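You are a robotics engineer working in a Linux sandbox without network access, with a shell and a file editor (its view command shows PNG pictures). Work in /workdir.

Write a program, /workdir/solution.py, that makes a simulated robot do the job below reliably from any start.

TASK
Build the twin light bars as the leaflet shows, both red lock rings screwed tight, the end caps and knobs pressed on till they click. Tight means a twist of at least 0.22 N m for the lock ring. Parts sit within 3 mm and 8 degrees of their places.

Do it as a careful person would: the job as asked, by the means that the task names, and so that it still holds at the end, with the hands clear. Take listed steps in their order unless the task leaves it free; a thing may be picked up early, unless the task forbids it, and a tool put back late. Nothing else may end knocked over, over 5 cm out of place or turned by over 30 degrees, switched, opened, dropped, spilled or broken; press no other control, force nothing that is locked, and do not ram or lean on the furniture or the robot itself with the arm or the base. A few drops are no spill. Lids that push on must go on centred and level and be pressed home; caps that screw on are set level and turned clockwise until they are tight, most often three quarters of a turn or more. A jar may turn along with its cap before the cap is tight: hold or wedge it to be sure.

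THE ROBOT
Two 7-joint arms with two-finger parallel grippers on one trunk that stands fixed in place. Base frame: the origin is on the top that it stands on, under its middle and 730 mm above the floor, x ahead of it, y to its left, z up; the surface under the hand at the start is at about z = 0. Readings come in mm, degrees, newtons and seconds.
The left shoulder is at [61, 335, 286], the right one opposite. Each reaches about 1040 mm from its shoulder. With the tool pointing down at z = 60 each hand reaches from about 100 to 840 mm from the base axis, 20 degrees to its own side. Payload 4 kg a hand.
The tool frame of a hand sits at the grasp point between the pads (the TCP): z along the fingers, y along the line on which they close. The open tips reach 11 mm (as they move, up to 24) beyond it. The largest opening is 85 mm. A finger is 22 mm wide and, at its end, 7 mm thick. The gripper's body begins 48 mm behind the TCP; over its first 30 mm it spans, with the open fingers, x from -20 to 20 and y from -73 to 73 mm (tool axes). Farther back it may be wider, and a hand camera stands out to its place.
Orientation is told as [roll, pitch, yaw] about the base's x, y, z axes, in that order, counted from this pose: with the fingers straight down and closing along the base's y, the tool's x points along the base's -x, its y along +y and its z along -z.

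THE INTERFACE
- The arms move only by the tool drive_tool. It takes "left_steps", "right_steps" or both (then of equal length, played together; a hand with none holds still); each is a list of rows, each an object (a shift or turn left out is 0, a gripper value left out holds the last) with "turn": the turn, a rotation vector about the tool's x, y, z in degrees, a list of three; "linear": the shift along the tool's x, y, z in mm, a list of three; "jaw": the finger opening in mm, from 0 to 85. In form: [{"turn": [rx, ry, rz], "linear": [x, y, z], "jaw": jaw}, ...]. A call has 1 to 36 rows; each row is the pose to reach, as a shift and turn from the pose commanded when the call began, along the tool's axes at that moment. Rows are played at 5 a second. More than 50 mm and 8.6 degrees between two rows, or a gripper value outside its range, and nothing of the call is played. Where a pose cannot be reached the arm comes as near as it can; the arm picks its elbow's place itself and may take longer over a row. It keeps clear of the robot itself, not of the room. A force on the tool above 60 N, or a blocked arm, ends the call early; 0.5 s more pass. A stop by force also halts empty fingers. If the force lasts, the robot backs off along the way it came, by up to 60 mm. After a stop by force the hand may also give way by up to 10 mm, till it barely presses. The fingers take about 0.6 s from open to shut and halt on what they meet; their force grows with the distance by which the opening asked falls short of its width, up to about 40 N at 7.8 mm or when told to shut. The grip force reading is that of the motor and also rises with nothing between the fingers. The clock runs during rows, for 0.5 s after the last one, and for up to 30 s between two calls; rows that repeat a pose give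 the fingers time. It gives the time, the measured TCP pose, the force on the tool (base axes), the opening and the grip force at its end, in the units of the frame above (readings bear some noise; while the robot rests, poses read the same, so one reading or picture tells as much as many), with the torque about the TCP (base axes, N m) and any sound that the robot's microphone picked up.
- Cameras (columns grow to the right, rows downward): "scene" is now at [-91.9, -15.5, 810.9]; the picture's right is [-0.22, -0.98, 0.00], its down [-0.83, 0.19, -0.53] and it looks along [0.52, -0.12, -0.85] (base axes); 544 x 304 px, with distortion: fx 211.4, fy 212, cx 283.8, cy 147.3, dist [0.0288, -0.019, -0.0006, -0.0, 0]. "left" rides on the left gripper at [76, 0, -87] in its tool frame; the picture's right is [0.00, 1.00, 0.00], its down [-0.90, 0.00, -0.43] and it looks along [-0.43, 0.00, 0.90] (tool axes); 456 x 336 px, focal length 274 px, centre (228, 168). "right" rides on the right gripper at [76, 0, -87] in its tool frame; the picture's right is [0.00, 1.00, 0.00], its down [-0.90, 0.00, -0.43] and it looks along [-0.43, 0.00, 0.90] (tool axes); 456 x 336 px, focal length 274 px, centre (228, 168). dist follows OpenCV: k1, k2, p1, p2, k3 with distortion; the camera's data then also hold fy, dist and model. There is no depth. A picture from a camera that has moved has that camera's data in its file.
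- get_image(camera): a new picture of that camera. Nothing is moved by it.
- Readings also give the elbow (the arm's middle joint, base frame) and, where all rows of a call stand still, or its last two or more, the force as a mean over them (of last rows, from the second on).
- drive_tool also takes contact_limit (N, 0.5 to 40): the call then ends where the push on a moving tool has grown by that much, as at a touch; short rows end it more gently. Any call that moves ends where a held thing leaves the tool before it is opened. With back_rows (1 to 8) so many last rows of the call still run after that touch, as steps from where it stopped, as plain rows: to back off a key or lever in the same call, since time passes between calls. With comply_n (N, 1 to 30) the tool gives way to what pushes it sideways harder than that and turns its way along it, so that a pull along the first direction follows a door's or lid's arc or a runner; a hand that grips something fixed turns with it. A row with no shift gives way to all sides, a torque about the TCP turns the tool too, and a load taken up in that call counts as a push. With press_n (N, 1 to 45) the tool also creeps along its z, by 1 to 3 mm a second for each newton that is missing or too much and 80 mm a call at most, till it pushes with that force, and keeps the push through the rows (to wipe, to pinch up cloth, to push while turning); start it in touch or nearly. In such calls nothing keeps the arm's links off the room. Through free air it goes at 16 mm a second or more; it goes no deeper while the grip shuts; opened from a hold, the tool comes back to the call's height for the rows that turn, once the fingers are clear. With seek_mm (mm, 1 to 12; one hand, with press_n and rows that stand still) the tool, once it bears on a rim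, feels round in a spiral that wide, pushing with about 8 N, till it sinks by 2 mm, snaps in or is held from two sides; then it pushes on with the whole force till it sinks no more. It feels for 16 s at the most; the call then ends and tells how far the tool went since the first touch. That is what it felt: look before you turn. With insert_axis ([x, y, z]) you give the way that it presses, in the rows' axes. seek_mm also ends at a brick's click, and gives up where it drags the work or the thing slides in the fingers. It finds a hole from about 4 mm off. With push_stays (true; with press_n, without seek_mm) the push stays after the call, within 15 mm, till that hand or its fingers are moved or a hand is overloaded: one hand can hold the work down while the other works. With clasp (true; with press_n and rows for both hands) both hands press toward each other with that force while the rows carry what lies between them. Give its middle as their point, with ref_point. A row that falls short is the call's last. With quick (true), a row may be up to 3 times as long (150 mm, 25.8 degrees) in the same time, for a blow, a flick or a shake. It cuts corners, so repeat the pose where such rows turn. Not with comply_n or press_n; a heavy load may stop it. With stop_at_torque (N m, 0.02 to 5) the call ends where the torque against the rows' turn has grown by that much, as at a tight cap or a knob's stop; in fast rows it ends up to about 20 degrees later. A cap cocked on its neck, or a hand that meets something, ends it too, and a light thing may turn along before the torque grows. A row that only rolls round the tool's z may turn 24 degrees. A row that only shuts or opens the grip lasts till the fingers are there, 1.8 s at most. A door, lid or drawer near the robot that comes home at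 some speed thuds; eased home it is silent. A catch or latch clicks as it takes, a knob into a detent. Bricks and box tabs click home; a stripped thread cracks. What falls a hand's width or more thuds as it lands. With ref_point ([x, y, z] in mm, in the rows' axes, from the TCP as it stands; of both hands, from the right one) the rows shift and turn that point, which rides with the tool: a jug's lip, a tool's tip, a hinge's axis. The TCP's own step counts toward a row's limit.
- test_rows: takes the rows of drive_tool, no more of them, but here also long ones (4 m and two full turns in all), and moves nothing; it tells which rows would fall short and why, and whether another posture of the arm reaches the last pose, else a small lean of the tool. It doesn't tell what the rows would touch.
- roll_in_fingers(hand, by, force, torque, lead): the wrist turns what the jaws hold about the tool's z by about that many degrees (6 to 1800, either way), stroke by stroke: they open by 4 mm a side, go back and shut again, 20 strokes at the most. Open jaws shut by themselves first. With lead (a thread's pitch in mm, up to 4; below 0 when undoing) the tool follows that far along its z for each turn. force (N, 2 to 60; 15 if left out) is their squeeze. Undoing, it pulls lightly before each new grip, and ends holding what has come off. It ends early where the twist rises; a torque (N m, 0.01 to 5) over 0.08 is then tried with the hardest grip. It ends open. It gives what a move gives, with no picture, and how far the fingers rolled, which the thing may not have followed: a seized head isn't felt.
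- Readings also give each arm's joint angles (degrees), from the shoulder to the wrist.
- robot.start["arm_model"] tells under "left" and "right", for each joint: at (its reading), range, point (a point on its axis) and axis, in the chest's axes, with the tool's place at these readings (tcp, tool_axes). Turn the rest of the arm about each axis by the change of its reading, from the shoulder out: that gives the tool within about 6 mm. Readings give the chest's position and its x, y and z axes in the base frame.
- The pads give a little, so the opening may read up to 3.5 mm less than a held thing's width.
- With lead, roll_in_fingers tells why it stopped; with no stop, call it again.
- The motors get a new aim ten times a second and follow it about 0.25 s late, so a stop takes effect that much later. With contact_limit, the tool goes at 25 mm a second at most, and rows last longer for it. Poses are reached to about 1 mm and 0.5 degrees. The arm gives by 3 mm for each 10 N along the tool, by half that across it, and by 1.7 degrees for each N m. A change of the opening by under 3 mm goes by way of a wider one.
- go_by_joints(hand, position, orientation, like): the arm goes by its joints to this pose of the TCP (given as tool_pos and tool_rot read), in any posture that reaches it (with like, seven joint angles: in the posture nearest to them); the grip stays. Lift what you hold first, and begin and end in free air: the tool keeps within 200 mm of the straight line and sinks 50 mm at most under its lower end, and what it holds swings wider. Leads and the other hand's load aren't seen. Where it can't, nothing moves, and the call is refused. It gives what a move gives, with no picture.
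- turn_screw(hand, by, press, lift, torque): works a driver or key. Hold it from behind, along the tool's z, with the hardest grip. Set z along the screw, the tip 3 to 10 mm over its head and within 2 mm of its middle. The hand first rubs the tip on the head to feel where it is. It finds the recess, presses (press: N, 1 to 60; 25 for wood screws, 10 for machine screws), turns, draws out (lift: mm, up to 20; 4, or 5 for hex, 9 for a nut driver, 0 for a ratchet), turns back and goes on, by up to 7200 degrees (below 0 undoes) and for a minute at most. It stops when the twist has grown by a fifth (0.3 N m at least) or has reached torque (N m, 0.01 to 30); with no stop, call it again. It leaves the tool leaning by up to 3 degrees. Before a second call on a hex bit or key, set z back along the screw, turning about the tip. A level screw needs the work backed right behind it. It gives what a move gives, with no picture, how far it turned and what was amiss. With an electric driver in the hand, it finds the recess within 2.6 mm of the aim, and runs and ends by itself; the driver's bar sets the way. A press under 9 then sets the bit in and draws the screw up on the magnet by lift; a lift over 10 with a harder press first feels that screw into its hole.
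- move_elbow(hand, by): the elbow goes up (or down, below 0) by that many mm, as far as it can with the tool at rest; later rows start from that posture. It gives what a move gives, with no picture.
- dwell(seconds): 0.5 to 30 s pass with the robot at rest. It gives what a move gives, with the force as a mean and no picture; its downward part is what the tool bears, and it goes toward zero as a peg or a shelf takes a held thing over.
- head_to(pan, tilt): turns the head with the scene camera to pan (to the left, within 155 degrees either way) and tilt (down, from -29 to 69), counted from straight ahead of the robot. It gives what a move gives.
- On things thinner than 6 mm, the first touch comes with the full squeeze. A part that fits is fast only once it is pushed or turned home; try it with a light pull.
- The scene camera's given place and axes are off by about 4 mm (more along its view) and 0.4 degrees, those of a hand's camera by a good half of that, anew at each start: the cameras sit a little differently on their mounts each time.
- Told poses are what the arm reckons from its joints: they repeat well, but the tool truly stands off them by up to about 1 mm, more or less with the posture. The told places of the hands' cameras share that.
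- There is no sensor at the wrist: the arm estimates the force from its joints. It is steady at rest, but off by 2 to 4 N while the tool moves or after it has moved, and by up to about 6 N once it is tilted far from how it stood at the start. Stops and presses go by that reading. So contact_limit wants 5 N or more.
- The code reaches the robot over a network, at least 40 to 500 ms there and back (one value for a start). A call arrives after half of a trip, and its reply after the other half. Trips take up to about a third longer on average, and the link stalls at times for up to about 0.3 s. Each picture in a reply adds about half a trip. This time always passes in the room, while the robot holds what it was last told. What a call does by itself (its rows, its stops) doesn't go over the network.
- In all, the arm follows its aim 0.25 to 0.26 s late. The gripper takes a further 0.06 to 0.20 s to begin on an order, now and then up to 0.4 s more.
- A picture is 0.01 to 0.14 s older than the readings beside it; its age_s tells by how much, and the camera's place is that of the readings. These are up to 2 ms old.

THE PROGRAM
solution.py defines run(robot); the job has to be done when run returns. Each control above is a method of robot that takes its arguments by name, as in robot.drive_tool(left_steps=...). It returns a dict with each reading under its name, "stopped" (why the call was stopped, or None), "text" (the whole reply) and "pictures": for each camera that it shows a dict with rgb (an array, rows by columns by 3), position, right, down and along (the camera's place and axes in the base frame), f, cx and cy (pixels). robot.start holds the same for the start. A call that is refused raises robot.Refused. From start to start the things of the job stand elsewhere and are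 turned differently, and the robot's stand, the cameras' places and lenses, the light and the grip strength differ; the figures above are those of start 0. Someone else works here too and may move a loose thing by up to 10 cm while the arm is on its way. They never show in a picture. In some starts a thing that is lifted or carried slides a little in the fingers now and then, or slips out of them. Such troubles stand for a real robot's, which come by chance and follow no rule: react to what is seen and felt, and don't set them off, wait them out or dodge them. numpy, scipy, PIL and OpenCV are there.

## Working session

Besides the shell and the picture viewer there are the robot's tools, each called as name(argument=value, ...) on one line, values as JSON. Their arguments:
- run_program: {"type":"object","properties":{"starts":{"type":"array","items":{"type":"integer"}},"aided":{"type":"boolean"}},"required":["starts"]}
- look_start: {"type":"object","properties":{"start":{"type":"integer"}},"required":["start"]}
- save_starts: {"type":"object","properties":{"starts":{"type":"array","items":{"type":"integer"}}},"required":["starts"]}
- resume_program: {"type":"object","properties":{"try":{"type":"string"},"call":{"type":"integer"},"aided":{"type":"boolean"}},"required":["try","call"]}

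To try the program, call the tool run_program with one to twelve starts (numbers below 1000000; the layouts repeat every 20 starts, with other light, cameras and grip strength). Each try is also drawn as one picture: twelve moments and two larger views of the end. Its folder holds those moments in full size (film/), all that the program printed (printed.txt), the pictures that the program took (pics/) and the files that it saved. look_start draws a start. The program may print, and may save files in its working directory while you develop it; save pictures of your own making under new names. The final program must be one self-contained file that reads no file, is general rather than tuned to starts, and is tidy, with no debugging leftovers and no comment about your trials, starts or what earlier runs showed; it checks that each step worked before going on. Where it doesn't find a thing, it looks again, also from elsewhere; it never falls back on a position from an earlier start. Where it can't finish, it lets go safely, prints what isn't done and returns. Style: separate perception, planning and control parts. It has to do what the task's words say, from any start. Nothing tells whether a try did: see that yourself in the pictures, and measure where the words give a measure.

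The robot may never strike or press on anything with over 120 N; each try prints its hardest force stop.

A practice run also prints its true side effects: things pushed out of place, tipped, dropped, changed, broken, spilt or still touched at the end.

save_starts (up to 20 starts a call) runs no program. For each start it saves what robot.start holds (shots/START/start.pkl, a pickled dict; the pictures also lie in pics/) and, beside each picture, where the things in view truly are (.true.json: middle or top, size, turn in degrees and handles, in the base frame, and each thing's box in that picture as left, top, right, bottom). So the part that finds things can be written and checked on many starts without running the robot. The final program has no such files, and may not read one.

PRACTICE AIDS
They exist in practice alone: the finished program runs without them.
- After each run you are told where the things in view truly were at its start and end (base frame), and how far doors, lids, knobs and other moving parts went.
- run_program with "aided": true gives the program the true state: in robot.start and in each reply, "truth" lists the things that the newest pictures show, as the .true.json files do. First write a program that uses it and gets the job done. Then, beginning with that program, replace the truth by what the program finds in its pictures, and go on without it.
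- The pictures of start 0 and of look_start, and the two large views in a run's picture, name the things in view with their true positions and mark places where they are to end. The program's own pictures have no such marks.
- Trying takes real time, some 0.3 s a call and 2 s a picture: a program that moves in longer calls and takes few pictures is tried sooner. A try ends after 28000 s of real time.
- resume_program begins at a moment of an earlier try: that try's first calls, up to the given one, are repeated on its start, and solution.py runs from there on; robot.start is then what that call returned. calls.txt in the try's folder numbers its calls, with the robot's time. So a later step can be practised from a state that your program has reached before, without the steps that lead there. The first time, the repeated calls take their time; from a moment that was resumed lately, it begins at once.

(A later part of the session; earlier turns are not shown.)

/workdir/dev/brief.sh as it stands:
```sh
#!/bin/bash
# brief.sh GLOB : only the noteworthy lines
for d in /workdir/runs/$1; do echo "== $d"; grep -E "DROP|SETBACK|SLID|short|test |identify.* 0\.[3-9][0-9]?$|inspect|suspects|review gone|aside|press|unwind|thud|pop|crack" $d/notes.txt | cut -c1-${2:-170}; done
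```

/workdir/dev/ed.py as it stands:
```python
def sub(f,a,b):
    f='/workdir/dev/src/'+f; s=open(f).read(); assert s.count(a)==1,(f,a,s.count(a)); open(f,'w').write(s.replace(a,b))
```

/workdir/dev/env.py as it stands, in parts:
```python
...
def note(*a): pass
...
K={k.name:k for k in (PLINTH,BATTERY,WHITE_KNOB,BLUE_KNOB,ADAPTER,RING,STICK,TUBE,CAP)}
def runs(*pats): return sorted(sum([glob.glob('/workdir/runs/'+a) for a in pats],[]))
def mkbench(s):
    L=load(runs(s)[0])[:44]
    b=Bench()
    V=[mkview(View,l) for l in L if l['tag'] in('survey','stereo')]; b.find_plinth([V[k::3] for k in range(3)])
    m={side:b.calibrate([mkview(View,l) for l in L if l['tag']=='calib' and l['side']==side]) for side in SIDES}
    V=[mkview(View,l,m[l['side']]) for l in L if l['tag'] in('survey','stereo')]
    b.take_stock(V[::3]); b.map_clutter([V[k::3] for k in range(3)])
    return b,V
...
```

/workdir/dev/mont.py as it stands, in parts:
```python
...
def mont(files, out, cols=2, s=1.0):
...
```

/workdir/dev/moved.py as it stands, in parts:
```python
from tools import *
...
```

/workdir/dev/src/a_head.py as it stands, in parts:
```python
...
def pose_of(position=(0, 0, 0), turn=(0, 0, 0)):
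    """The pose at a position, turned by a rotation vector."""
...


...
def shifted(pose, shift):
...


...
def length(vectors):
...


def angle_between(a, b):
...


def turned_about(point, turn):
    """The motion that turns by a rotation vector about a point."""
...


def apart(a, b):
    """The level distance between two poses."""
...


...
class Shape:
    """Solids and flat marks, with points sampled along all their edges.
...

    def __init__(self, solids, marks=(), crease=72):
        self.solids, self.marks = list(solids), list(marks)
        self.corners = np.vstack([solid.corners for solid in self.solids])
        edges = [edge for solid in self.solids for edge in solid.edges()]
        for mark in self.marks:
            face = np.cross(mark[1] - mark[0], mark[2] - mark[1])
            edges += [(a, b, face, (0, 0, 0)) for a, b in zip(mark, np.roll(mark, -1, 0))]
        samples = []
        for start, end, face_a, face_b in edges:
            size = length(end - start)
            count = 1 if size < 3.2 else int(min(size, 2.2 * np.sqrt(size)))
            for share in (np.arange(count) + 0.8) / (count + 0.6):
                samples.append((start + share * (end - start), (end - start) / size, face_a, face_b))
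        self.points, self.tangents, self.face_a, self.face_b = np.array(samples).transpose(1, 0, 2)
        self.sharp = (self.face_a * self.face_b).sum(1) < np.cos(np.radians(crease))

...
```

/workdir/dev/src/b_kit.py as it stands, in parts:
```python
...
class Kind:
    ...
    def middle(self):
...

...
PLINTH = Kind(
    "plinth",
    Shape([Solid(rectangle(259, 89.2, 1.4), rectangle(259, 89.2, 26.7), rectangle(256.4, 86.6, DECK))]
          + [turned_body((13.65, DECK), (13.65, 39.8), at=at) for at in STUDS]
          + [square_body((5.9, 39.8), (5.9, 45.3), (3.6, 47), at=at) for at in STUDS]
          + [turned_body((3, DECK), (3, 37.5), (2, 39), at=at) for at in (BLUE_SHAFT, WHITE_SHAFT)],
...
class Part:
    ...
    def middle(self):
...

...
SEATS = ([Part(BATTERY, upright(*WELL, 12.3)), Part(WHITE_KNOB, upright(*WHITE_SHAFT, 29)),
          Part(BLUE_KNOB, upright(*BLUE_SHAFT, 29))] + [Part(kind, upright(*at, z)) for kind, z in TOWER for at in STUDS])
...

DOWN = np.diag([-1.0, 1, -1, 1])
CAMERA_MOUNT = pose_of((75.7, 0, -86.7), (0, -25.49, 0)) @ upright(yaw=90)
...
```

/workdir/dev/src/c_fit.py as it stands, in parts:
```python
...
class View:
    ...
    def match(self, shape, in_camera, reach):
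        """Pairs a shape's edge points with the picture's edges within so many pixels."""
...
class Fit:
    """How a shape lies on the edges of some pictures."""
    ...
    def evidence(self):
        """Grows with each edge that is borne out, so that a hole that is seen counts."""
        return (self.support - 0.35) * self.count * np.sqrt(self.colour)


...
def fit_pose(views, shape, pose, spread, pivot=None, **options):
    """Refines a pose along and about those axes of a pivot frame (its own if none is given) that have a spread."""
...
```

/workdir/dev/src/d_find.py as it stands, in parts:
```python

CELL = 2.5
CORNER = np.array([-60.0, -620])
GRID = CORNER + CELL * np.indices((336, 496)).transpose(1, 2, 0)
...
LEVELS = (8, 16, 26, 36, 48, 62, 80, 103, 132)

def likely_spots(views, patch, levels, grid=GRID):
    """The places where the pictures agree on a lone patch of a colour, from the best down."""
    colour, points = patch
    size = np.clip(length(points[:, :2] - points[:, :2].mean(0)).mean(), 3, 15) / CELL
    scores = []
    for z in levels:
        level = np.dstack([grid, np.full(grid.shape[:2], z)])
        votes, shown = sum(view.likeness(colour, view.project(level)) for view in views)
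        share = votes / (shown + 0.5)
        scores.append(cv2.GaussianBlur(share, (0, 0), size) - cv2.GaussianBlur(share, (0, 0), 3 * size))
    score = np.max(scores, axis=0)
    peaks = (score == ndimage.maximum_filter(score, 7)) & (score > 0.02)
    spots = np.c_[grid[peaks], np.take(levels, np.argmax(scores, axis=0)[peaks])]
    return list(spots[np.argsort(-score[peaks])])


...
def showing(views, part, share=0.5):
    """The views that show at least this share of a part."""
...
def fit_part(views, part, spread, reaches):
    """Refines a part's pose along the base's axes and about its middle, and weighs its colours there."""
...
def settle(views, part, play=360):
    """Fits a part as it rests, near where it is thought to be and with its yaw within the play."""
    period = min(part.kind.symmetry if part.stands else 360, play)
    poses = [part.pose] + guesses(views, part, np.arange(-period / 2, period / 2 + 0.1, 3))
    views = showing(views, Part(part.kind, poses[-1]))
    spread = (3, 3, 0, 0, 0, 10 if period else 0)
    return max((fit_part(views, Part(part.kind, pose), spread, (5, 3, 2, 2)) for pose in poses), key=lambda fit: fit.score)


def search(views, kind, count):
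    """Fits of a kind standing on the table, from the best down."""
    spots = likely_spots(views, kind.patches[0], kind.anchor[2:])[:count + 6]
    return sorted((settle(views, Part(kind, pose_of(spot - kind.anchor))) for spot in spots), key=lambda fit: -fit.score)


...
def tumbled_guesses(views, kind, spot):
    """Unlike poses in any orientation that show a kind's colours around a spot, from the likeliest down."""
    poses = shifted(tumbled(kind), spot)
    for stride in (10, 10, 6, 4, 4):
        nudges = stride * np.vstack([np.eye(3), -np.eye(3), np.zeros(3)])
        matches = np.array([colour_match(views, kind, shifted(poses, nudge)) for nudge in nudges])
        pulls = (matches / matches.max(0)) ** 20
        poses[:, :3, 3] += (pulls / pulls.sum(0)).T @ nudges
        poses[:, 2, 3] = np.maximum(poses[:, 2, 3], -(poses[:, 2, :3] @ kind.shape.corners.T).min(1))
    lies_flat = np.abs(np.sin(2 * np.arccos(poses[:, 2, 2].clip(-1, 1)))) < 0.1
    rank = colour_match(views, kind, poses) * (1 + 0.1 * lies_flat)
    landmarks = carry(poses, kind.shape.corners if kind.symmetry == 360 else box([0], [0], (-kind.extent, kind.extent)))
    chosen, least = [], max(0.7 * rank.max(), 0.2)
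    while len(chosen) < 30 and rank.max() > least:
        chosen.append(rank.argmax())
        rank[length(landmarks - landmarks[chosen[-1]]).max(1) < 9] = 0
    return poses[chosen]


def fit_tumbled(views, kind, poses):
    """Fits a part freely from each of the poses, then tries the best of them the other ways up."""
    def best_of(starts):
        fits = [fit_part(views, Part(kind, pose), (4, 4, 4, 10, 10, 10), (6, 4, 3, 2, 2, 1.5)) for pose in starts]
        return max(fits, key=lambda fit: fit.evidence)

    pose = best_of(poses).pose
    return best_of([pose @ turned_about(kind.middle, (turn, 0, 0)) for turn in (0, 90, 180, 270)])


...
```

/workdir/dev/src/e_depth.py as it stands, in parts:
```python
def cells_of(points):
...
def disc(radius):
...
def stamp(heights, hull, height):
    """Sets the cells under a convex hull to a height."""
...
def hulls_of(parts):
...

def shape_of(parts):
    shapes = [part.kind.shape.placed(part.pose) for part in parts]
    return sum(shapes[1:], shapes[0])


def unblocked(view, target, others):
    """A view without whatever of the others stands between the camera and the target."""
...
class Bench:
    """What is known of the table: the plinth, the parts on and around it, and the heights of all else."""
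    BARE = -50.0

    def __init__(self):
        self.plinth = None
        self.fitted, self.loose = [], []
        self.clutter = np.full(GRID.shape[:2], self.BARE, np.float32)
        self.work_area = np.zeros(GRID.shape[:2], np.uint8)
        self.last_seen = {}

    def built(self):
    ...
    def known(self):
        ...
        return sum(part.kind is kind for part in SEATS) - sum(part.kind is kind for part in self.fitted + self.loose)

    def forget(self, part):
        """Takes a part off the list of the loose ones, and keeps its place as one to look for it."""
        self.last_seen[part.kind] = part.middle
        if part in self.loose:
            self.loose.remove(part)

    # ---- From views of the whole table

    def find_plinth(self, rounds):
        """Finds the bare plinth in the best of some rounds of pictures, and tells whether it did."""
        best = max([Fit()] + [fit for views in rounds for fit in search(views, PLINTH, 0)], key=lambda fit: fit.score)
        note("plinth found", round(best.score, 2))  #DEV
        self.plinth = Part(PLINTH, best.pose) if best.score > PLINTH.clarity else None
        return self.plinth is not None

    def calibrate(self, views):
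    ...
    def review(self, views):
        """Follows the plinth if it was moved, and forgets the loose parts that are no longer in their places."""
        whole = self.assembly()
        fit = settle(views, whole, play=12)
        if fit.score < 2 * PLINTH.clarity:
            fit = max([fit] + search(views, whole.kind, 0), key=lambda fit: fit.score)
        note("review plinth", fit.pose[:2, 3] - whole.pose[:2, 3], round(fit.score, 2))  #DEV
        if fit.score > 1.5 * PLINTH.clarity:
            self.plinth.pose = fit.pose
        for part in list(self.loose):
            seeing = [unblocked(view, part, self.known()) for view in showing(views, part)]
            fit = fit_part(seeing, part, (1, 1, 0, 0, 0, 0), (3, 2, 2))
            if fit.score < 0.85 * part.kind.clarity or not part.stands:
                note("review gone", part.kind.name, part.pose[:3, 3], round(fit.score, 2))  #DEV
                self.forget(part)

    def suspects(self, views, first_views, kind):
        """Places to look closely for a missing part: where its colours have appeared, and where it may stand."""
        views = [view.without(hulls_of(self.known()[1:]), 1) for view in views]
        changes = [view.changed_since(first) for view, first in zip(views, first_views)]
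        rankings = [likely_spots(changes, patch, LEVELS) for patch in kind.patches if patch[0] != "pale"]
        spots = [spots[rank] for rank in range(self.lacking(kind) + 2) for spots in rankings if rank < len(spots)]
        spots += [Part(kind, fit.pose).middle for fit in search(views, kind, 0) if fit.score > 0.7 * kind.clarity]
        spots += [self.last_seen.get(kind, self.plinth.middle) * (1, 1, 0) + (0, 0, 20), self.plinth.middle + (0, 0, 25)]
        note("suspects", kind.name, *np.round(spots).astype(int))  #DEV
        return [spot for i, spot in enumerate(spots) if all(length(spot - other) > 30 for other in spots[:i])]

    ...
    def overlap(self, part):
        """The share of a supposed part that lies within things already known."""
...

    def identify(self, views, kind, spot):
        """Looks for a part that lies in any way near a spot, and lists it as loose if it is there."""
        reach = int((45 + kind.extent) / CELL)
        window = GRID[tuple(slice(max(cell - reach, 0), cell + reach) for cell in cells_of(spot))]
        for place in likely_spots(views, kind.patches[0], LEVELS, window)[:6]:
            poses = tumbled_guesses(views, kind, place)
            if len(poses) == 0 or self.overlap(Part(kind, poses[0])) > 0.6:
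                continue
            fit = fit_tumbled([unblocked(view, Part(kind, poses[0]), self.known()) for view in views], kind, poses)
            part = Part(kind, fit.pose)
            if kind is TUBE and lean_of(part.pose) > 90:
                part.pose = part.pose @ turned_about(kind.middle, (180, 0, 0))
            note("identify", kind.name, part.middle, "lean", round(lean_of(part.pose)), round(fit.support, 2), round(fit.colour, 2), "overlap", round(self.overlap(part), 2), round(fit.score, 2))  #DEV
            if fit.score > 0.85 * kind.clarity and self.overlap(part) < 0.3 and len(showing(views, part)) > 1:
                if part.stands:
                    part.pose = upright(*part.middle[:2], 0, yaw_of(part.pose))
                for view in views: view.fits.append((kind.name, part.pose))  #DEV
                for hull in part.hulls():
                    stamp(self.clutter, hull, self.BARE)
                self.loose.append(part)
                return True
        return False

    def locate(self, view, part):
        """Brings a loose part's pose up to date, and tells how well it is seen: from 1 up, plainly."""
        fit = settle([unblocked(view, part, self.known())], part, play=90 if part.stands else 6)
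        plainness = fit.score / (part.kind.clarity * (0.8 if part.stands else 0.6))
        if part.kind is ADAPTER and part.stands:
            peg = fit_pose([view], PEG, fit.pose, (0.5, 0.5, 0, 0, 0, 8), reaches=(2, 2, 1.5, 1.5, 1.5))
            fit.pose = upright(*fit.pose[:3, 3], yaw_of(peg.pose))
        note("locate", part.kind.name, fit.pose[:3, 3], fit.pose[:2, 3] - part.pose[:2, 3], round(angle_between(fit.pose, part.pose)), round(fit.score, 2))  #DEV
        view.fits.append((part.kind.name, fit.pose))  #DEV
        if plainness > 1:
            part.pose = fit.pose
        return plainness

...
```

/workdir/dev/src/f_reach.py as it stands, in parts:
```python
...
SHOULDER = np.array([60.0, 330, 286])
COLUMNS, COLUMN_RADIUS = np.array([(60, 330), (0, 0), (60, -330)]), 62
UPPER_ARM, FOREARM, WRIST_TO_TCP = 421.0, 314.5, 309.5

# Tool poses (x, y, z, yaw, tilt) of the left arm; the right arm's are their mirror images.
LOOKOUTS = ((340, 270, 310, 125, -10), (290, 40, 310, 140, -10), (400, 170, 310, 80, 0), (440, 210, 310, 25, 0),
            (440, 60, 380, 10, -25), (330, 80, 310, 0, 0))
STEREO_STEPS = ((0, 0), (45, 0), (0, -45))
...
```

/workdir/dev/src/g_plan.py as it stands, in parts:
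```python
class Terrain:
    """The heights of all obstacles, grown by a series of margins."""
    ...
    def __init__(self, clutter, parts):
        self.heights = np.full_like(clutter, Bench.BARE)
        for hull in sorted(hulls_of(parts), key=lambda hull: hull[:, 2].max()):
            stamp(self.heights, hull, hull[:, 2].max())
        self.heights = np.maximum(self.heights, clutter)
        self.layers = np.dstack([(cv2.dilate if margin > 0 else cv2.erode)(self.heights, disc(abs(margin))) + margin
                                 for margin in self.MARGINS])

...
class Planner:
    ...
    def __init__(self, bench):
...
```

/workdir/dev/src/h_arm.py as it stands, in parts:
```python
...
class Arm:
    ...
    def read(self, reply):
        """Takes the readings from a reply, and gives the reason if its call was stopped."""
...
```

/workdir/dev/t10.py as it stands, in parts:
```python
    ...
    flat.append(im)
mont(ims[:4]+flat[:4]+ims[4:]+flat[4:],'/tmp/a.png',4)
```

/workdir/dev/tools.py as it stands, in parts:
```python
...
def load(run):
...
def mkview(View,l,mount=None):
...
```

```bash
cd /workdir/dev; python3 moved.py '021*' | cut -c1-1500; for r in 2 7 4; do grep -B2 -E "(adapter|ring|blue knob|plinth) is not where" ../runs/021_start$r/notes.txt | cut -c1-150; done;  ./brief.sh '021_start4' 200 | grep -v "inspect\|suspects" | head -50
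```

```text
s/021_start0
  new battery pack [195.0, -121.0, 15.0] tilt 0 48 survey 67 [([151.0, -155.0], 47)]
  new lock ring [74.0, 112.0, 8.0] tilt 0 263 survey 280 [([75.0, 103.0], 262)]
  new lock ring [158.0, 87.0, 8.0] tilt 0 281 survey 298 [([75.0, 103.0], 262), ([74.0, 112.0], 280)]
  new diffuser tube [230.0, -225.0, 14.0] tilt 90 350 survey 367 [([132.0, -229.0], 349)]
/021_start17
  new blue knob [389.0, -217.0, 8.0] tilt 0 134 close 155 []
  new foot adapter [198.0, -40.0, 9.0] tilt 116 162 survey 344 [([224.0, -57.0], 161)]
  new foot adapter [208.0, -7.0, 40.0] tilt 18 345 aside 345 [([224.0, -57.0], 161), ([198.0, -40.0], 344)]
  new foot adapter [206.0, -4.0, 13.0] tilt 0 346 close 351 [([224.0, -57.0], 161), ([198.0, -40.0], 344)]
  new diffuser tube [240.0, 149.0, 14.0] tilt 90 404 survey 421 []
  new diffuser tube [330.0, -153.0, 39.0] tilt 0 423 close 428 [([270.0, -142.0], 378), ([301.0, -207.0], 398)]
s/021_start2
  new foot adapter [206.0, -21.0, 9.0] tilt 116 88 survey 122 [([186.0, -55.0], 87)]
  new foot adapter [200.0, 148.0, 33.0] tilt 90 123 aside 123 []
  new foot adapter [206.0, 147.0, 9.0] tilt 120 124 close 129 []
  new foot adapter [172.0, -195.0, 43.0] tilt 18 130 aside 130 []
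  new foot adapter [182.0, -195.0, 13.0] tilt 0 131 close 136 []
  new end cap [278.0, 133.0, 10.0] tilt 0 204 survey 221 []
s/021_start4
  new blue knob [321.0, 279.0, 8.0] tilt 0 295 at 313 [([408.0, 246.0], 294)]
  new lock ring [365.0, 121.0, 8.0] tilt 0 329 survey 346 [([345.0, 155.0], 328)]
  new diffuser tube [247.0, -76.0, 14.0] tilt 90 402 survey 419 [([262.0, -94.0], 386)]
  new diffuser tube [290.0, -1.0, 59.0] tilt 179 420 aside 420 [([262.0, -94.0], 386), ([247.0, -76.0], 419)]
  new diffuser tube [291.0, -1.0, 39.0] tilt 180 421 close 426 [([262.0, -94.0], 386), ([247.0, -76.0], 419)]
  new diffuser tube [396.0, 72.0, 316.0] tilt 180 427 hover 427 []
  new diffuser tube [416.0, 54.0, 303.0] tilt 180 428 over 428 []
s/021_start5
s/021_start6
  new battery pack [187.0, -54.0, 15.0] tilt 0 48 survey 67 []
  new end cap [385.0, -305.0, 10.0] tilt 0 81 above 206 []
  new lock ring [231.0, 33.0, 46.0] tilt 43 100 survey 117 []
  new lock ring [397.0, -58.0, 8.0] tilt 0 119 close 124 []
  new diffuser tube [215.0, -309.0, 14.0] tilt 90 172 survey 189 [([252.0, -362.0], 171)]
  new diffuser tube [378.0, 33.0, 59.0] tilt 179 190 aside 190 []
  new diffuser tube [378.0, 34.0, 39.0] tilt 180 191 close 196 []
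  new diffuser tube [272.0, -104.0, 317.0] tilt 179 197 hover 197 []
  new diffuser tube [281.0, -128.0, 303.0] tilt 180 198 over 198 []
s/021_start7
  new lock ring [127.0, -163.0, 8.0] tilt 0 95 above 113 [([171.0, -221.0], 94)]
  new diffuser tube [217.0, -143.0, 39.0] tilt 0 114 survey 166 [([213.0, -143.0], 113)]
  new lock ring [94.0, -131.0, 8.0] tilt 180 114 survey 131 [([171.0, -221.0], 94), ([127.0, -163.0], 113)]
  new lock ring [234.0, 175.0, 39.0] tilt 90 132 aside 132 [([157.0, 233.0], 90)]
  new lock ring [235.0, 168.0, 19.0] tilt 90 133 close 138 [([157.0, 233.0], 90)]
  new lock ring [223.0, 0.0, 8.0] tilt 0 140 close 145 []
    103 plan foot adapter aside left 42.4 25.8 [208.2 -27.5  28.8] [ 4.8  8.4 -0. ] 83 [216.7 150.   28.2] [ 0. 30. -0.] 180 ends at lean 90
    104 locate foot adapter [205.5 -33.   14.7] [ 0.2 -0.1] 2 0.06
    104 SETBACK the foot adapter is not where it was
    94 plan lock ring to seat left 2.1 37.6 [ 172.3 -220.    25. ] [ 0. -0.  0.] 100 [ 339.6 -129.7   56.2] [ 0. -0.  0.] 126 ends at lean 0
    95 locate lock ring [ 172.5 -220.1    0. ] [ 0.2 -0. ] 0 0.0
    95 SETBACK the lock ring is not where it was
    294 locate blue knob [407.9 246.4   0. ] [ 0.5 -1. ] 0 0.87
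    295 locate blue knob [407.8 247.2   0. ] [-0.2  0.8] 0 0.0
    295 SETBACK the blue knob is not where it was
--
    355 plinth [-0.2  0.3] -90.64 0.45
    355 tower [-0.9  0.5] 0.3
    355 SETBACK the plinth is not where it was
== /workdir/runs/021_start4
    -1 DROPS [('white knob', 1), ('lock ring', 1), ('diffuser tube', 3)]
    52 DROP white knob [365.3 -76.7  59. ]
    52 SETBACK the white knob slipped out of the fingers
    68 identify white knob [280.1 -75.8   8.1] lean 180 0.74 0.44 overlap 0.0 0.49
    68 plan white knob aside left 52.7 19.6 [292.2 -63.   26.4] [-32.9  31.3   0. ] 46 [184.1 -29.2  27.5] [ 22.5 -39.    0. ] 30 ends at lean 90
    71 held [0.1 0.1] -0.0 0.62 [-1.8  2.9] 7.0 0.89 SLID
    75 identify white knob [200.7 -22.2  10.2] lean 88 0.46 0.69 overlap 0.0 0.38
    75 identify white knob [246.7 -56.5 129.9] lean 14 0.4 0.87 overlap 0.0 0.38
    75 SETBACK the white knob has not stayed where it was put
    91 identify white knob [200.5 -21.8  10. ] lean 89 0.49 0.73 overlap 0.0 0.41
    91 plan white knob aside left 19.5 19.6 [214.7 -13.1  28.4] [-15.6  24.4   0. ] -151 [ 297.8 -181.5   32.3] [-21.   36.4   0. ] 30 ends at lean 18
    92 SETBACK the white knob is not where it was
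    108 identify white knob [200.1 -22.2  11.1] lean 22 0.31 0.92 overlap 0.0 0.3
    112 identify white knob [543.9 471.5  23.6] lean 85 0.41 0.96 overlap 0.0 0.41
    112 identify white knob [547.5 519.   24.3] lean 98 0.37 0.96 overlap 0.0 0.36
    112 identify white knob [544.6 541.6  12.9] lean 84 0.4 0.81 overlap 0.0 0.36
    116 identify white knob [541.3 520.5  15.6] lean 66 0.38 0.82 overlap 0.0 0.34
    120 SETBACK no white knob is found within reach
    136 identify white knob [227.5 -69.5 130.3] lean 98 0.45 0.71 overlap 0.0 0.38
    136 short [ -49.5 -352.3  256.6] [-10.  -17.3   0. ] -29.999999999999993 [  59.8 -203.5  193.5] [ 68.4  55.3 -69.9  76.8  63.9  93.5  46.7] ['left hand out of reach, approached as far as the arm c
    137 short [ -57.4 -313.2  305.8] [-17.3 -10.    0. ] -59.999999999999986 [  60.3 -203.5  194.3] [ 68.3  55.3 -69.9  76.8  63.9  93.5  46.6] ['left hand out of reach, approached as far as the arm c
    140 short [555.  617.5  99.9] [ 0. 20. -0.] -180.0 [552.4 624.3 104.8] [-39.6  63.6 -36.6  49.3  35.8  92.5   9.6] ["left joints allow a turn about the tool's z of: [170.0, -200.0]"]
    142 identify white knob [511.2 554.3 137.4] lean 100 0.65 0.78 overlap 0.0 0.57
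    146 SETBACK no white knob is found within reach
    162 identify white knob [200.  -22.7  11.5] lean 19 0.31 0.92 overlap 0.0 0.3
    162 identify white knob [248.  -40.5 136. ] lean 128 0.39 0.61 overlap 0.0 0.31
    162 identify white knob [243.3 -65.5 128.9] lean 79 0.45 0.94 overlap 0.0 0.44
    164 short [562.5 352.5 107.9] [ 0. 20. -0.] 180.0 [560.6 357.7 114. ] [-25.6  57.7 -49.6  70.7  35.9  84.1 -24.4] ["left joints allow a turn about the tool's z of: [210.0, -210.0]"]
    166 identify white knob [525.  427.6   9.5] lean 83 0.45 0.88 overlap 0.0 0.42
    166 plan white knob aside left 321.1 19.6 [539.  432.   29.4] [-6.9 22.2  0. ] -162 [ 297.8 -181.5   32.3] [-21.   36.4   0. ] 30 ends at lean 18
    166 short [539.  432.   79.4] [-6.9 22.2  0. ] -161.9555765411029 [555.9 434.9 103.3] [-31.8  58.5 -45.   68.   33.3  84.2 -28.4] ["left joints allow a turn about the tool's z of: [220.0, -200.0]"
    166 SETBACK the left arm fell short
    166 short [555.9 434.9 203.3] [-3.5 16.6  0. ] -162.83770944497098 [560.6 432.6 165.6] [-26.7  61.6 -44.1  48.9  29.3 105.6 -22.9] ["left joints allow a turn about the tool's z of: [210.0, -170.0]
    178 review gone white knob [517.5 425.1   8.5] 0.05
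    182 identify white knob [200.6 -21.9   9.9] lean 89 0.51 0.72 overlap 0.0 0.43
    182 plan white knob aside right 19.6 19.6 [215.1 -13.9  28.3] [-13.4  25.5   0. ] -149 [300.3  -6.   32.3] [21.  36.4 -0. ] -30 ends at lean 18
    183 SETBACK the white knob is not where it was
    199 identify white knob [199.7 -22.3  11.3] lean 23 0.31 0.91 overlap 0.0 0.3
    199 identify white knob [244.  -56.8 133.2] lean 86 0.36 0.89 overlap 0.0 0.34
    203 identify white knob [411.7 475.2  50.8] lean 90 0.3 0.99 overlap 0.0 0.3
    207 identify white knob [413.3 508.2  48.6] lean 51 0.42 0.99 overlap 0.0 0.41
    207 plan white knob aside left 115.3 19.6 [400.6 508.3  72. ] [ -0.4 -21.4   0. ] 1 [299.    5.2  32.5] [-15.  26.   0.] 30 ends at lean 0
    207 test left hand would fall short: row 8, 9, 16 (row 8: joint 6, 7 at its end (1 is at the shoulder); short by 2.0 mm and 11.0 degrees; another posture of the arm reaches the last pose)
    207 plan white knob aside left 114.5 19.6 [400.6 508.3  72. ] [ -0.4 -21.4   0. ] -179 [295.2   9.   32.5] [-26.  15.   0.] -120 ends at lean 0
    208 SETBACK the white knob is not where it was
    224 identify white knob [199.6 -22.4  11.4] lean 23 0.31 0.92 overlap 0.0 0.3
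    228 identify white knob [412.7 476.7  49.9] lean 43 0.33 0.99 overlap 0.0 0.32
    232 identify white knob [414.4 471.8  51.5] lean 82 0.3 0.99 overlap 0.0 0.3
    232 identify white knob [518.7 527.7  10.2] lean 90 0.3 0.97 overlap 0.0 0.3
```

```bash
cd /workdir/runs; ls 021_start4/film | head -20; python3 -c "
import cv2
a=cv2.imread('021_start4/film.png'); print(a.shape)"; ls ../shots | head -30; ls ../shots/4 ../shots/4/pics
```

```text
00_0s.png
01_78s.png
02_129s.png
03_278s.png
04_545s.png
05_760s.png
06_1055s.png
07_1310s.png
08_1805s.png
09_2475s.png
10_2748s.png
11_3083s.png
(1000, 1280, 3)
0
1
10
11
12
13
14
15
16
17
18
19
2
3
4
5
6
7
8
9
../shots/4:
pics
start.pkl

../shots/4/pics:
000_left.json
000_left.png
000_left.true.json
000_right.json
000_right.png
000_right.true.json
000_scene.json
000_scene.png
000_scene.true.json
```

View /workdir/runs/021_start4/film.png

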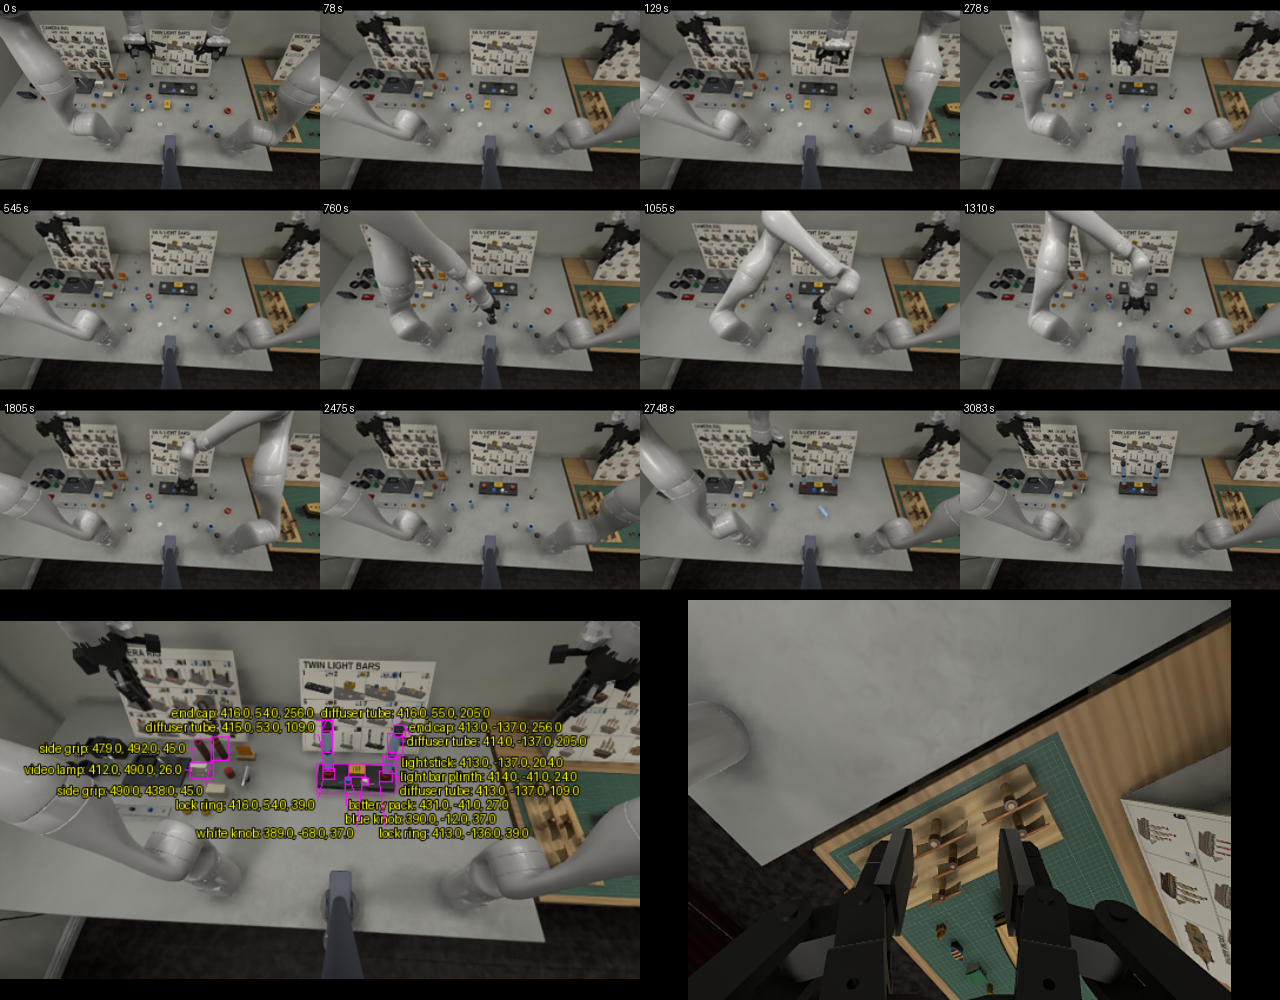

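```bash
cd /workdir/dev; cat > t14.py <<'E'
exec(open('env.py').read())
ims=[]
for s in sys.argv[1:]:
    b,V=mkbench(s); h=Terrain(b.clutter,b.known()).heights
    im=cv2.applyColorMap(np.uint8(np.clip(h,0,300)/300*255),cv2.COLORMAP_JET); im[h<0]=60; im[(h<0)&(b.work_area>0)]=110
    im=np.ascontiguousarray(im[::-1,::-1]); cv2.putText(im,s,(3,330),0,.5,(255,255,255)); ims.append(im)
mont(ims,'/tmp/a.png',2)
E
python3 t14.py 021_start4 021_start17 021_start0 021_start7; python3 - <<'E'
import json,glob
for s in range(20):
    T=json.load(open(f'/workdir/shots/{s}/pics/000_scene.true.json'))
    T=T if isinstance(T,list) else T.get('things',T)
    print(s,[(t['name'],t.get('centre',t.get('middle')),t['size']) for t in T if 'leaf' in t['name']])
    if s>1: break
E
```

```text
0 []
1 []
2 []
```

View /tmp/a.png

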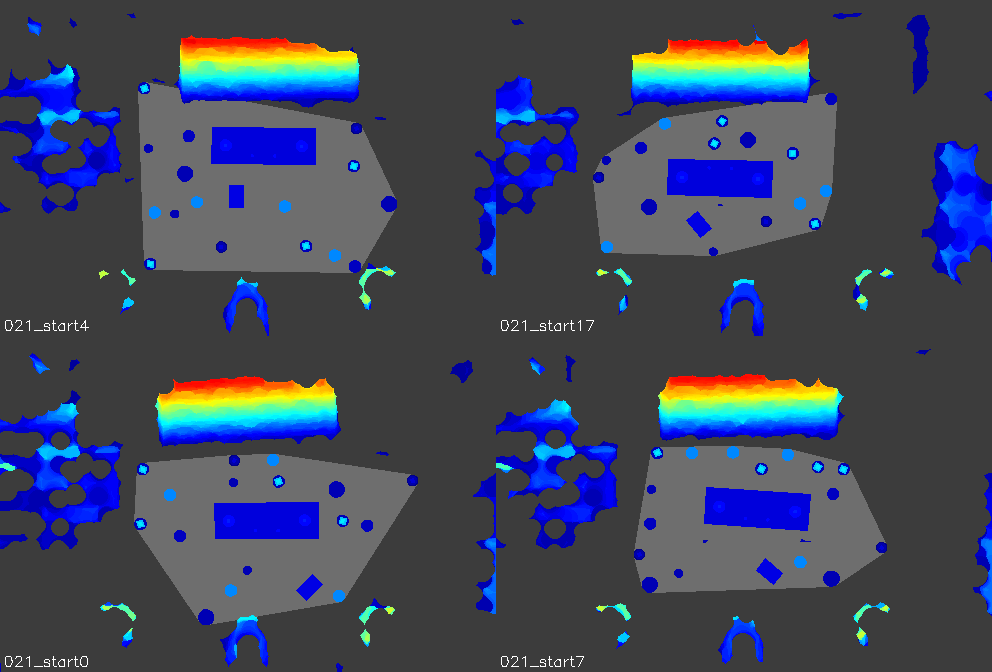

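```bash
cd /workdir/dev; python3 - <<'E'
from ed import sub
# shapes
sub('a_head.py','''    def __init__(self, solids, marks=(), crease=72):
        self.solids, self.marks = list(solids), list(marks)
        self.corners = np.vstack([solid.corners for solid in self.solids])
        edges = [edge for solid in self.solids for edge in solid.edges()]''','''    def __init__(self, solids, marks=(), crease=72, marks_only=False):
        self.solids, self.marks = list(solids), list(marks)
        self.corners = np.vstack([solid.corners for solid in self.solids])
        edges = [] if marks_only else [edge for solid in self.solids for edge in solid.edges()]''')
sub('b_kit.py','''DOWN = np.diag''','''COLUMNS, COLUMN_RADIUS = np.array([(60, 330), (0, 0), (60, -330)]), 62
DOWN = np.diag''')
sub('f_reach.py','''COLUMNS, COLUMN_RADIUS = np.array([(60, 330), (0, 0), (60, -330)]), 62
''','')
sub('f_reach.py','''LOOKOUTS = ((340, 270, 310, 125, -10), (290, 40, 310, 140, -10), (400, 170, 310, 80, 0), (440, 210, 310, 25, 0),
            (440, 60, 380, 10, -25), (330, 80, 310, 0, 0))''','''LOOKOUTS = ((340, 270, 310, 125, -10), (290, 40, 310, 140, -10), (400, 170, 310, 80, 0), (440, 210, 310, 25, 0),
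            (330, 80, 310, 0, 0), (440, 60, 380, 10, -25), (430, 390, 380, 15, -25))''')
# find
sub('d_find.py','''def likely_spots(views, patch, levels, grid=GRID):
    """The places where the pictures agree on a lone patch of a colour, from the best down."""
    colour, points = patch
''','''def likely_spots(views, patch, levels, ceiling=np.inf, grid=GRID):
    """The places under a ceiling where the pictures agree on a lone patch of a colour, from the best down."""
    colour, points = patch
''')
sub('d_find.py','''        scores.append(cv2.GaussianBlur(share, (0, 0), size) - cv2.GaussianBlur(share, (0, 0), 3 * size))
''','''        lone = cv2.GaussianBlur(share, (0, 0), size) - cv2.GaussianBlur(share, (0, 0), 3 * size)
        scores.append(lone * (z < ceiling))
''')
sub('d_find.py','''    """Fits a part as it rests, near where it is thought to be and with its yaw within the play."""''','''    """Fits of a part as it rests, near where it is thought to be and with its yaw within the play."""''')
sub('d_find.py','''    return max((fit_part(views, Part(part.kind, pose), spread, (5, 3, 2, 2)) for pose in poses), key=lambda fit: fit.score)
''','''    return [fit_part(views, Part(part.kind, pose), spread, (5, 3, 2, 2)) for pose in poses]


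def best_of(fits):
    return max(fits, key=lambda fit: fit.score, default=Fit())
''')
sub('d_find.py','''    return sorted((settle(views, Part(kind, pose_of(spot - kind.anchor))) for spot in spots), key=lambda fit: -fit.score)
''','''    fits = [best_of(settle(views, Part(kind, pose_of(spot - kind.anchor)))) for spot in spots]
    return sorted(fits, key=lambda fit: -fit.score)
''')
sub('d_find.py','''max(0.7 * rank.max(), 0.2)
    while len(chosen) < 30''','''max(0.5 * rank.max(), 0.2)
    while len(chosen) < 40''')
sub('d_find.py','''    def best_of(starts):
        fits = [fit_part(views, Part(kind, pose), (4, 4, 4, 10, 10, 10), (6, 4, 3, 2, 2, 1.5)) for pose in starts]
        return max(fits, key=lambda fit: fit.evidence)

    pose = best_of(poses).pose
    return best_of([pose @ turned_about(kind.middle, (turn, 0, 0)) for turn in (0, 90, 180, 270)])
''','''    def refine(pose, turn=0):
        part = Part(kind, pose @ turned_about(kind.middle, (turn, 0, 0)))
        return fit_part(views, part, (4, 4, 4, 10, 10, 10), (6, 4, 3, 2, 2, 1.5))

    best = max(map(refine, poses), key=lambda fit: fit.evidence)
    best = max((refine(best.pose, turn) for turn in (0, 90, 180, 270)), key=lambda fit: fit.evidence)
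    if not kind.shape.marks:
        return best
    marks = Shape(kind.shape.solids, kind.shape.marks, marks_only=True)
    note("marks", *[round(fit_pose(views, marks, f.pose, (0.3,) * 3 + (0,) * 3, reaches=(1.5, 1.5)).evidence, 1) for f in (best, refine(best.pose, 180))])  #DEV
    return max(best, refine(best.pose, 180),
               key=lambda fit: fit_pose(views, marks, fit.pose, (0.3, 0.3, 0.3, 0, 0, 0), reaches=(1.5, 1.5)).evidence)
''')
sub('c_fit.py','''Grows with each edge that is borne out, so that a hole that is seen counts.''','''Grows with each edge that is borne out, and shrinks with each that is missing.''')
f='e_depth.py'
sub(f,'''def shape_of(parts):''','''def heights_of(parts):
    """A map of how high the parts stand."""
    heights = np.full(GRID.shape[:2], BARE, np.float32)
    for hull in sorted(hulls_of(parts), key=lambda hull: hull[:, 2].max()):
        stamp(heights, hull, hull[:, 2].max())
    return heights


def shape_of(parts):''')
sub(f,'''    BARE = -50.0
''','')
sub(f,'''np.full(GRID.shape[:2], self.BARE, np.float32)''','heights_of([])')
sub(f,'hull, self.BARE','hull, BARE')
sub('d_find.py','CELL = 2.5','CELL, BARE = 2.5, -50.0')
sub(f,'''best = max([Fit()] + [fit for views in rounds for fit in search(views, PLINTH, 0)], key=lambda fit: fit.score)''','''best = best_of(fit for views in rounds for fit in search(views, PLINTH, 0))''')
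sub(f,'''fit = settle(views, whole, play=12)''','''fit = best_of(settle(views, whole, play=12))''')
sub(f,'''fit = max([fit] + search(views, whole.kind, 0), key=lambda fit: fit.score)''','''fit = best_of([fit] + search(views, whole.kind, 0))''')
sub(f,'''    # ---- From views of the whole table
''','''    def ceiling(self, kind):
        """A map of how high a stray part may reach; it isn't sought far away, among other things or on the robot."""
        near = CELL * ndimage.distance_transform_edt(self.work_area == 0) < 160
        free = (self.clutter < 20) & (length(GRID[:, :, None] - COLUMNS).min(2) > COLUMN_RADIUS - 10)
        return (cv2.dilate(heights_of(self.known()), disc(10)).clip(0) + kind.height + 11) * (near & free)

    # ---- From views of the whole table
''')
sub(f,'''        rankings = [likely_spots(changes, patch, LEVELS) for patch in kind.patches if patch[0] != "pale"]
''','''        ceiling = self.ceiling(kind)
        rankings = [likely_spots(changes, patch, LEVELS, ceiling) for patch in kind.patches]
''')
sub(f,'''        spots += [Part(kind, fit.pose).middle for fit in search(views, kind, 0) if fit.score > 0.7 * kind.clarity]
''','''        spots += [Part(kind, fit.pose).middle for fit in search(views, kind, 0)
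                  if fit.score > 0.7 * kind.clarity and ceiling[tuple(cells_of(fit.pose[:3, 3]))]]
''')
sub(f,'''    def identify(self''','''    def rests(self, part):
        """Whether a supposed part comes down to the table or to something known."""
        under = cv2.dilate(heights_of(self.known()), disc(5))[tuple(cells_of(part.points).T)]
        return -5 < part.points[:, 2].min() < max(under.max(), 0) + 5

    def identify(self''')
sub(f,'''        window = GRID[tuple(slice(max(cell - reach, 0), cell + reach) for cell in cells_of(spot))]
        for place in likely_spots(views, kind.patches[0], LEVELS, window)[:6]:''','''        window = tuple(slice(max(cell - reach, 0), cell + reach) for cell in cells_of(spot))
        for place in likely_spots(views, kind.patches[0], LEVELS, self.ceiling(kind)[window], GRID[window])[:4]:''')
sub(f,'''            if fit.score > 0.85 * kind.clarity and self.overlap(part) < 0.3 and len(showing(views, part)) > 1:
''','''            plausible = self.overlap(part) < 0.3 and self.rests(part) and len(showing(views, part)) > 1
            if plausible and fit.score > 0.75 * kind.clarity:
''')
sub(f,'''        fit = settle([unblocked(view, part, self.known())], part, play=90 if part.stands else 6)
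        plainness = fit.score / (part.kind.clarity * (0.8 if part.stands else 0.6))
''','''        fits = settle([unblocked(view, part, self.known())], part, play=90 if part.stands else 6)
        fit = max(fits, key=lambda fit: fit.support * (3 + fit.colour))
        plainness = fit.support / (0.8 * part.kind.clarity)
''')
sub(f,"round(angle_between(fit.pose, part.pose)), round(fit.score, 2))","round(angle_between(fit.pose, part.pose)), round(fit.colour, 2), round(fit.support, 2))")
f='g_plan.py'
sub(f,'''        self.heights = np.full_like(clutter, Bench.BARE)
        for hull in sorted(hulls_of(parts), key=lambda hull: hull[:, 2].max()):
            stamp(self.heights, hull, hull[:, 2].max())
        self.heights = np.maximum(self.heights, clutter)
''','''        self.heights = np.maximum(heights_of(parts), clutter)
''')
E
cat > t15.py <<'E'
# support in locate pictures: present vs absent
exec(open('env.py').read())
import collections
P=collections.defaultdict(list); A=collections.defaultdict(list); rng=np.random.default_rng(0)
for s in runs(*sys.argv[1:]):
    for l in load(s):
        if l['tag']=='above' and l['fits']:
            n,p=l['fits'][0]; part=Part(K[n],p); v=mkview(View,l)
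            T=[t for t in l['truth']]
            there=n=='white knob' and length(p[:2,3]-(500,500))>150 and p[2,3]<40 or any(t['name']==n and length(np.array(t['centre'])-part.middle)<6 for t in T)
            best=lambda part:max(settle([v],part,90 if part.stands else 6),key=lambda fit: fit.support * (3 + fit.colour))
            f=best(part); (P if there else A)[n].append((round(f.support,2),round(f.colour,2)))
            for k in range(2):
                q=Part(part.kind,shifted(p,(*rng.uniform(-60,60,2),0)))
                if apart(q.pose,p)>45 and all(length(np.array(t['centre'][:2])-q.middle[:2])>max(t['size'][:2])/2+30 for t in T):
                    f=best(q); A[n].append((round(f.support,2),round(f.colour,2)))
for n in P: print(n,'thr',round(.8*K[n].clarity,2),len(P[n]),np.array(sorted(P[n])[:4]).tolist(),'| absent',len(A[n]),np.array(sorted(A[n])[-3:]).tolist())
E
python3 t15.py '02[01]*'
```

```text
battery pack thr 0.44 10 [[0.86, 0.9399999976158142], [0.92, 0.949999988079071], [0.93, 0.949999988079071], [0.93, 0.949999988079071]] | absent 2 [[0.11, 0.10999999940395355], [0.25, 0.0]]
white knob thr 0.38 28 [[0.13, 0.9399999976158142], [0.17, 0.8299999833106995], [0.17, 0.9200000166893005], [0.35, 0.23000000417232513]] | absent 22 [[0.19, 0.9399999976158142], [0.2, 0.949999988079071], [0.34, 0.23000000417232513]]
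blue knob thr 0.46 9 [[0.87, 0.949999988079071], [0.89, 0.949999988079071], [0.91, 0.949999988079071], [0.92, 0.8999999761581421]] | absent 6 [[0.0, 1.0], [0.01, 0.0], [0.16, 0.0]]
foot adapter thr 0.32 21 [[0.37, 0.029999999329447746], [0.5, 0.7300000190734863], [0.57, 0.949999988079071], [0.6, 0.8399999737739563]] | absent 12 [[0.13, 0.019999999552965164], [0.13, 0.029999999329447746], [0.25, 0.3100000023841858]]
lock ring thr 0.38 22 [[0.61, 0.8799999952316284], [0.66, 0.9399999976158142], [0.67, 0.8999999761581421], [0.67, 0.949999988079071]] | absent 11 [[0.03, 0.0], [0.03, 0.0], [0.04, 0.0]]
light stick thr 0.29 28 [[0.66, 0.800000011920929], [0.69, 0.7699999809265137], [0.69, 0.7900000214576721], [0.7, 0.75]] | absent 22 [[0.1, 0.009999999776482582], [0.15, 0.1899999976158142], [0.19, 0.05999999865889549]]
diffuser tube thr 0.36 35 [[0.62, 0.8899999856948853], [0.68, 0.8600000143051147], [0.69, 0.8399999737739563], [0.69, 0.8700000047683716]] | absent 29 [[0.13, 0.009999999776482582], [0.3, 0.0], [0.3, 0.0]]
end cap thr 0.44 8 [[0.75, 0.9200000166893005], [0.82, 0.9399999976158142], [0.83, 0.9399999976158142], [0.86, 0.9200000166893005]] | absent 19 [[0.89, 0.949999988079071], [0.89, 0.949999988079071], [0.96, 0.9399999976158142]]
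```

```bash
cd /workdir/dev; python3 - <<'E'
s=open('env.py').read()
s=s.replace("L=load(runs(s)[0])[:44]","L=load(runs(s)[0]); L=L[:max(i for i,l in enumerate(L) if l['tag']=='calib')+1]")
open('env.py','w').write(s)
E
cat > t16.py <<'E'
# replay identify on logged close views
exec(open('env.py').read())
import re
out=[]
def note(*a):
    if a[0] in('identify','marks'): out.append(' '.join(str(np.round(x,2) if isinstance(x,(float,np.floating)) else np.round(x) if isinstance(x,np.ndarray) else x) for x in a[1+(a[0]=='identify'):]))
for s in sys.argv[1:]:
    b,V=mkbench(s); L=load(runs(s)[0]); step=-1; stock=list(b.loose)
    for line in open(runs(s)[0]+'/notes.txt'):
        if ' STEP ' in line: step+=1
        m=re.match(r'\s*(\d+) inspect (.*) \[(.*)\] \w+ (\d)',line)
        if m:
            i,kind,spot,n=int(m[1]),K[m[2]],np.array(m[3].split(),float),int(m[4])
            b.fitted=SEATS[:step]; done={x.kind for x in SEATS[:step+1]}
            b.loose=[p for p in stock if p.kind not in done]
            if not b.ceiling(kind)[tuple(cells_of(spot))]>spot[2]: continue
            out.clear(); t=time.time(); ok=b.identify([mkview(View,l) for l in L[i+1:i+1+n]],kind,spot)
            print(s,i,kind.name,np.round(spot),ok,round(time.time()-t),'s:',' | '.join(out)[-150:])
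E
python3 t16.py 021_start0 021_start4 021_start2 > /tmp/o1 & python3 t16.py 021_start17 021_start6 021_start7 > /tmp/o2; wait; cat /tmp/o1 /tmp/o2 | cut -c5-
```

```text
Traceback (most recent call last):
  File "/workdir/dev/t16.py", line 17, in <module>
    out.clear(); t=time.time(); ok=b.identify([mkview(View,l) for l in L[i+1:i+1+n]],kind,spot)
                                   ~~~~~~~~~~^^^^^^^^^^^^^^^^^^^^^^^^^^^^^^^^^^^^^^^^^^^^^^^^^^
  File "<string>", line 180, in identify
  File "<string>", line 120, in fit_tumbled
  File "<string>", line 211, in fit_pose
  File "<string>", line 182, in fit_edges
  File "<string>", line 141, in match
  File "<string>", line 25, in sample
ValueError: cannot reshape array of size 0 into shape (0,newaxis,2)
Traceback (most recent call last):
  File "/workdir/dev/t16.py", line 17, in <module>
    out.clear(); t=time.time(); ok=b.identify([mkview(View,l) for l in L[i+1:i+1+n]],kind,spot)
                                   ~~~~~~~~~~^^^^^^^^^^^^^^^^^^^^^^^^^^^^^^^^^^^^^^^^^^^^^^^^^^
  File "<string>", line 180, in identify
  File "<string>", line 120, in fit_tumbled
  File "<string>", line 211, in fit_pose
  File "<string>", line 182, in fit_edges
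  File "<string>", line 141, in match
  File "<string>", line 25, in sample
ValueError: cannot reshape array of size 0 into shape (0,newaxis,2)
```

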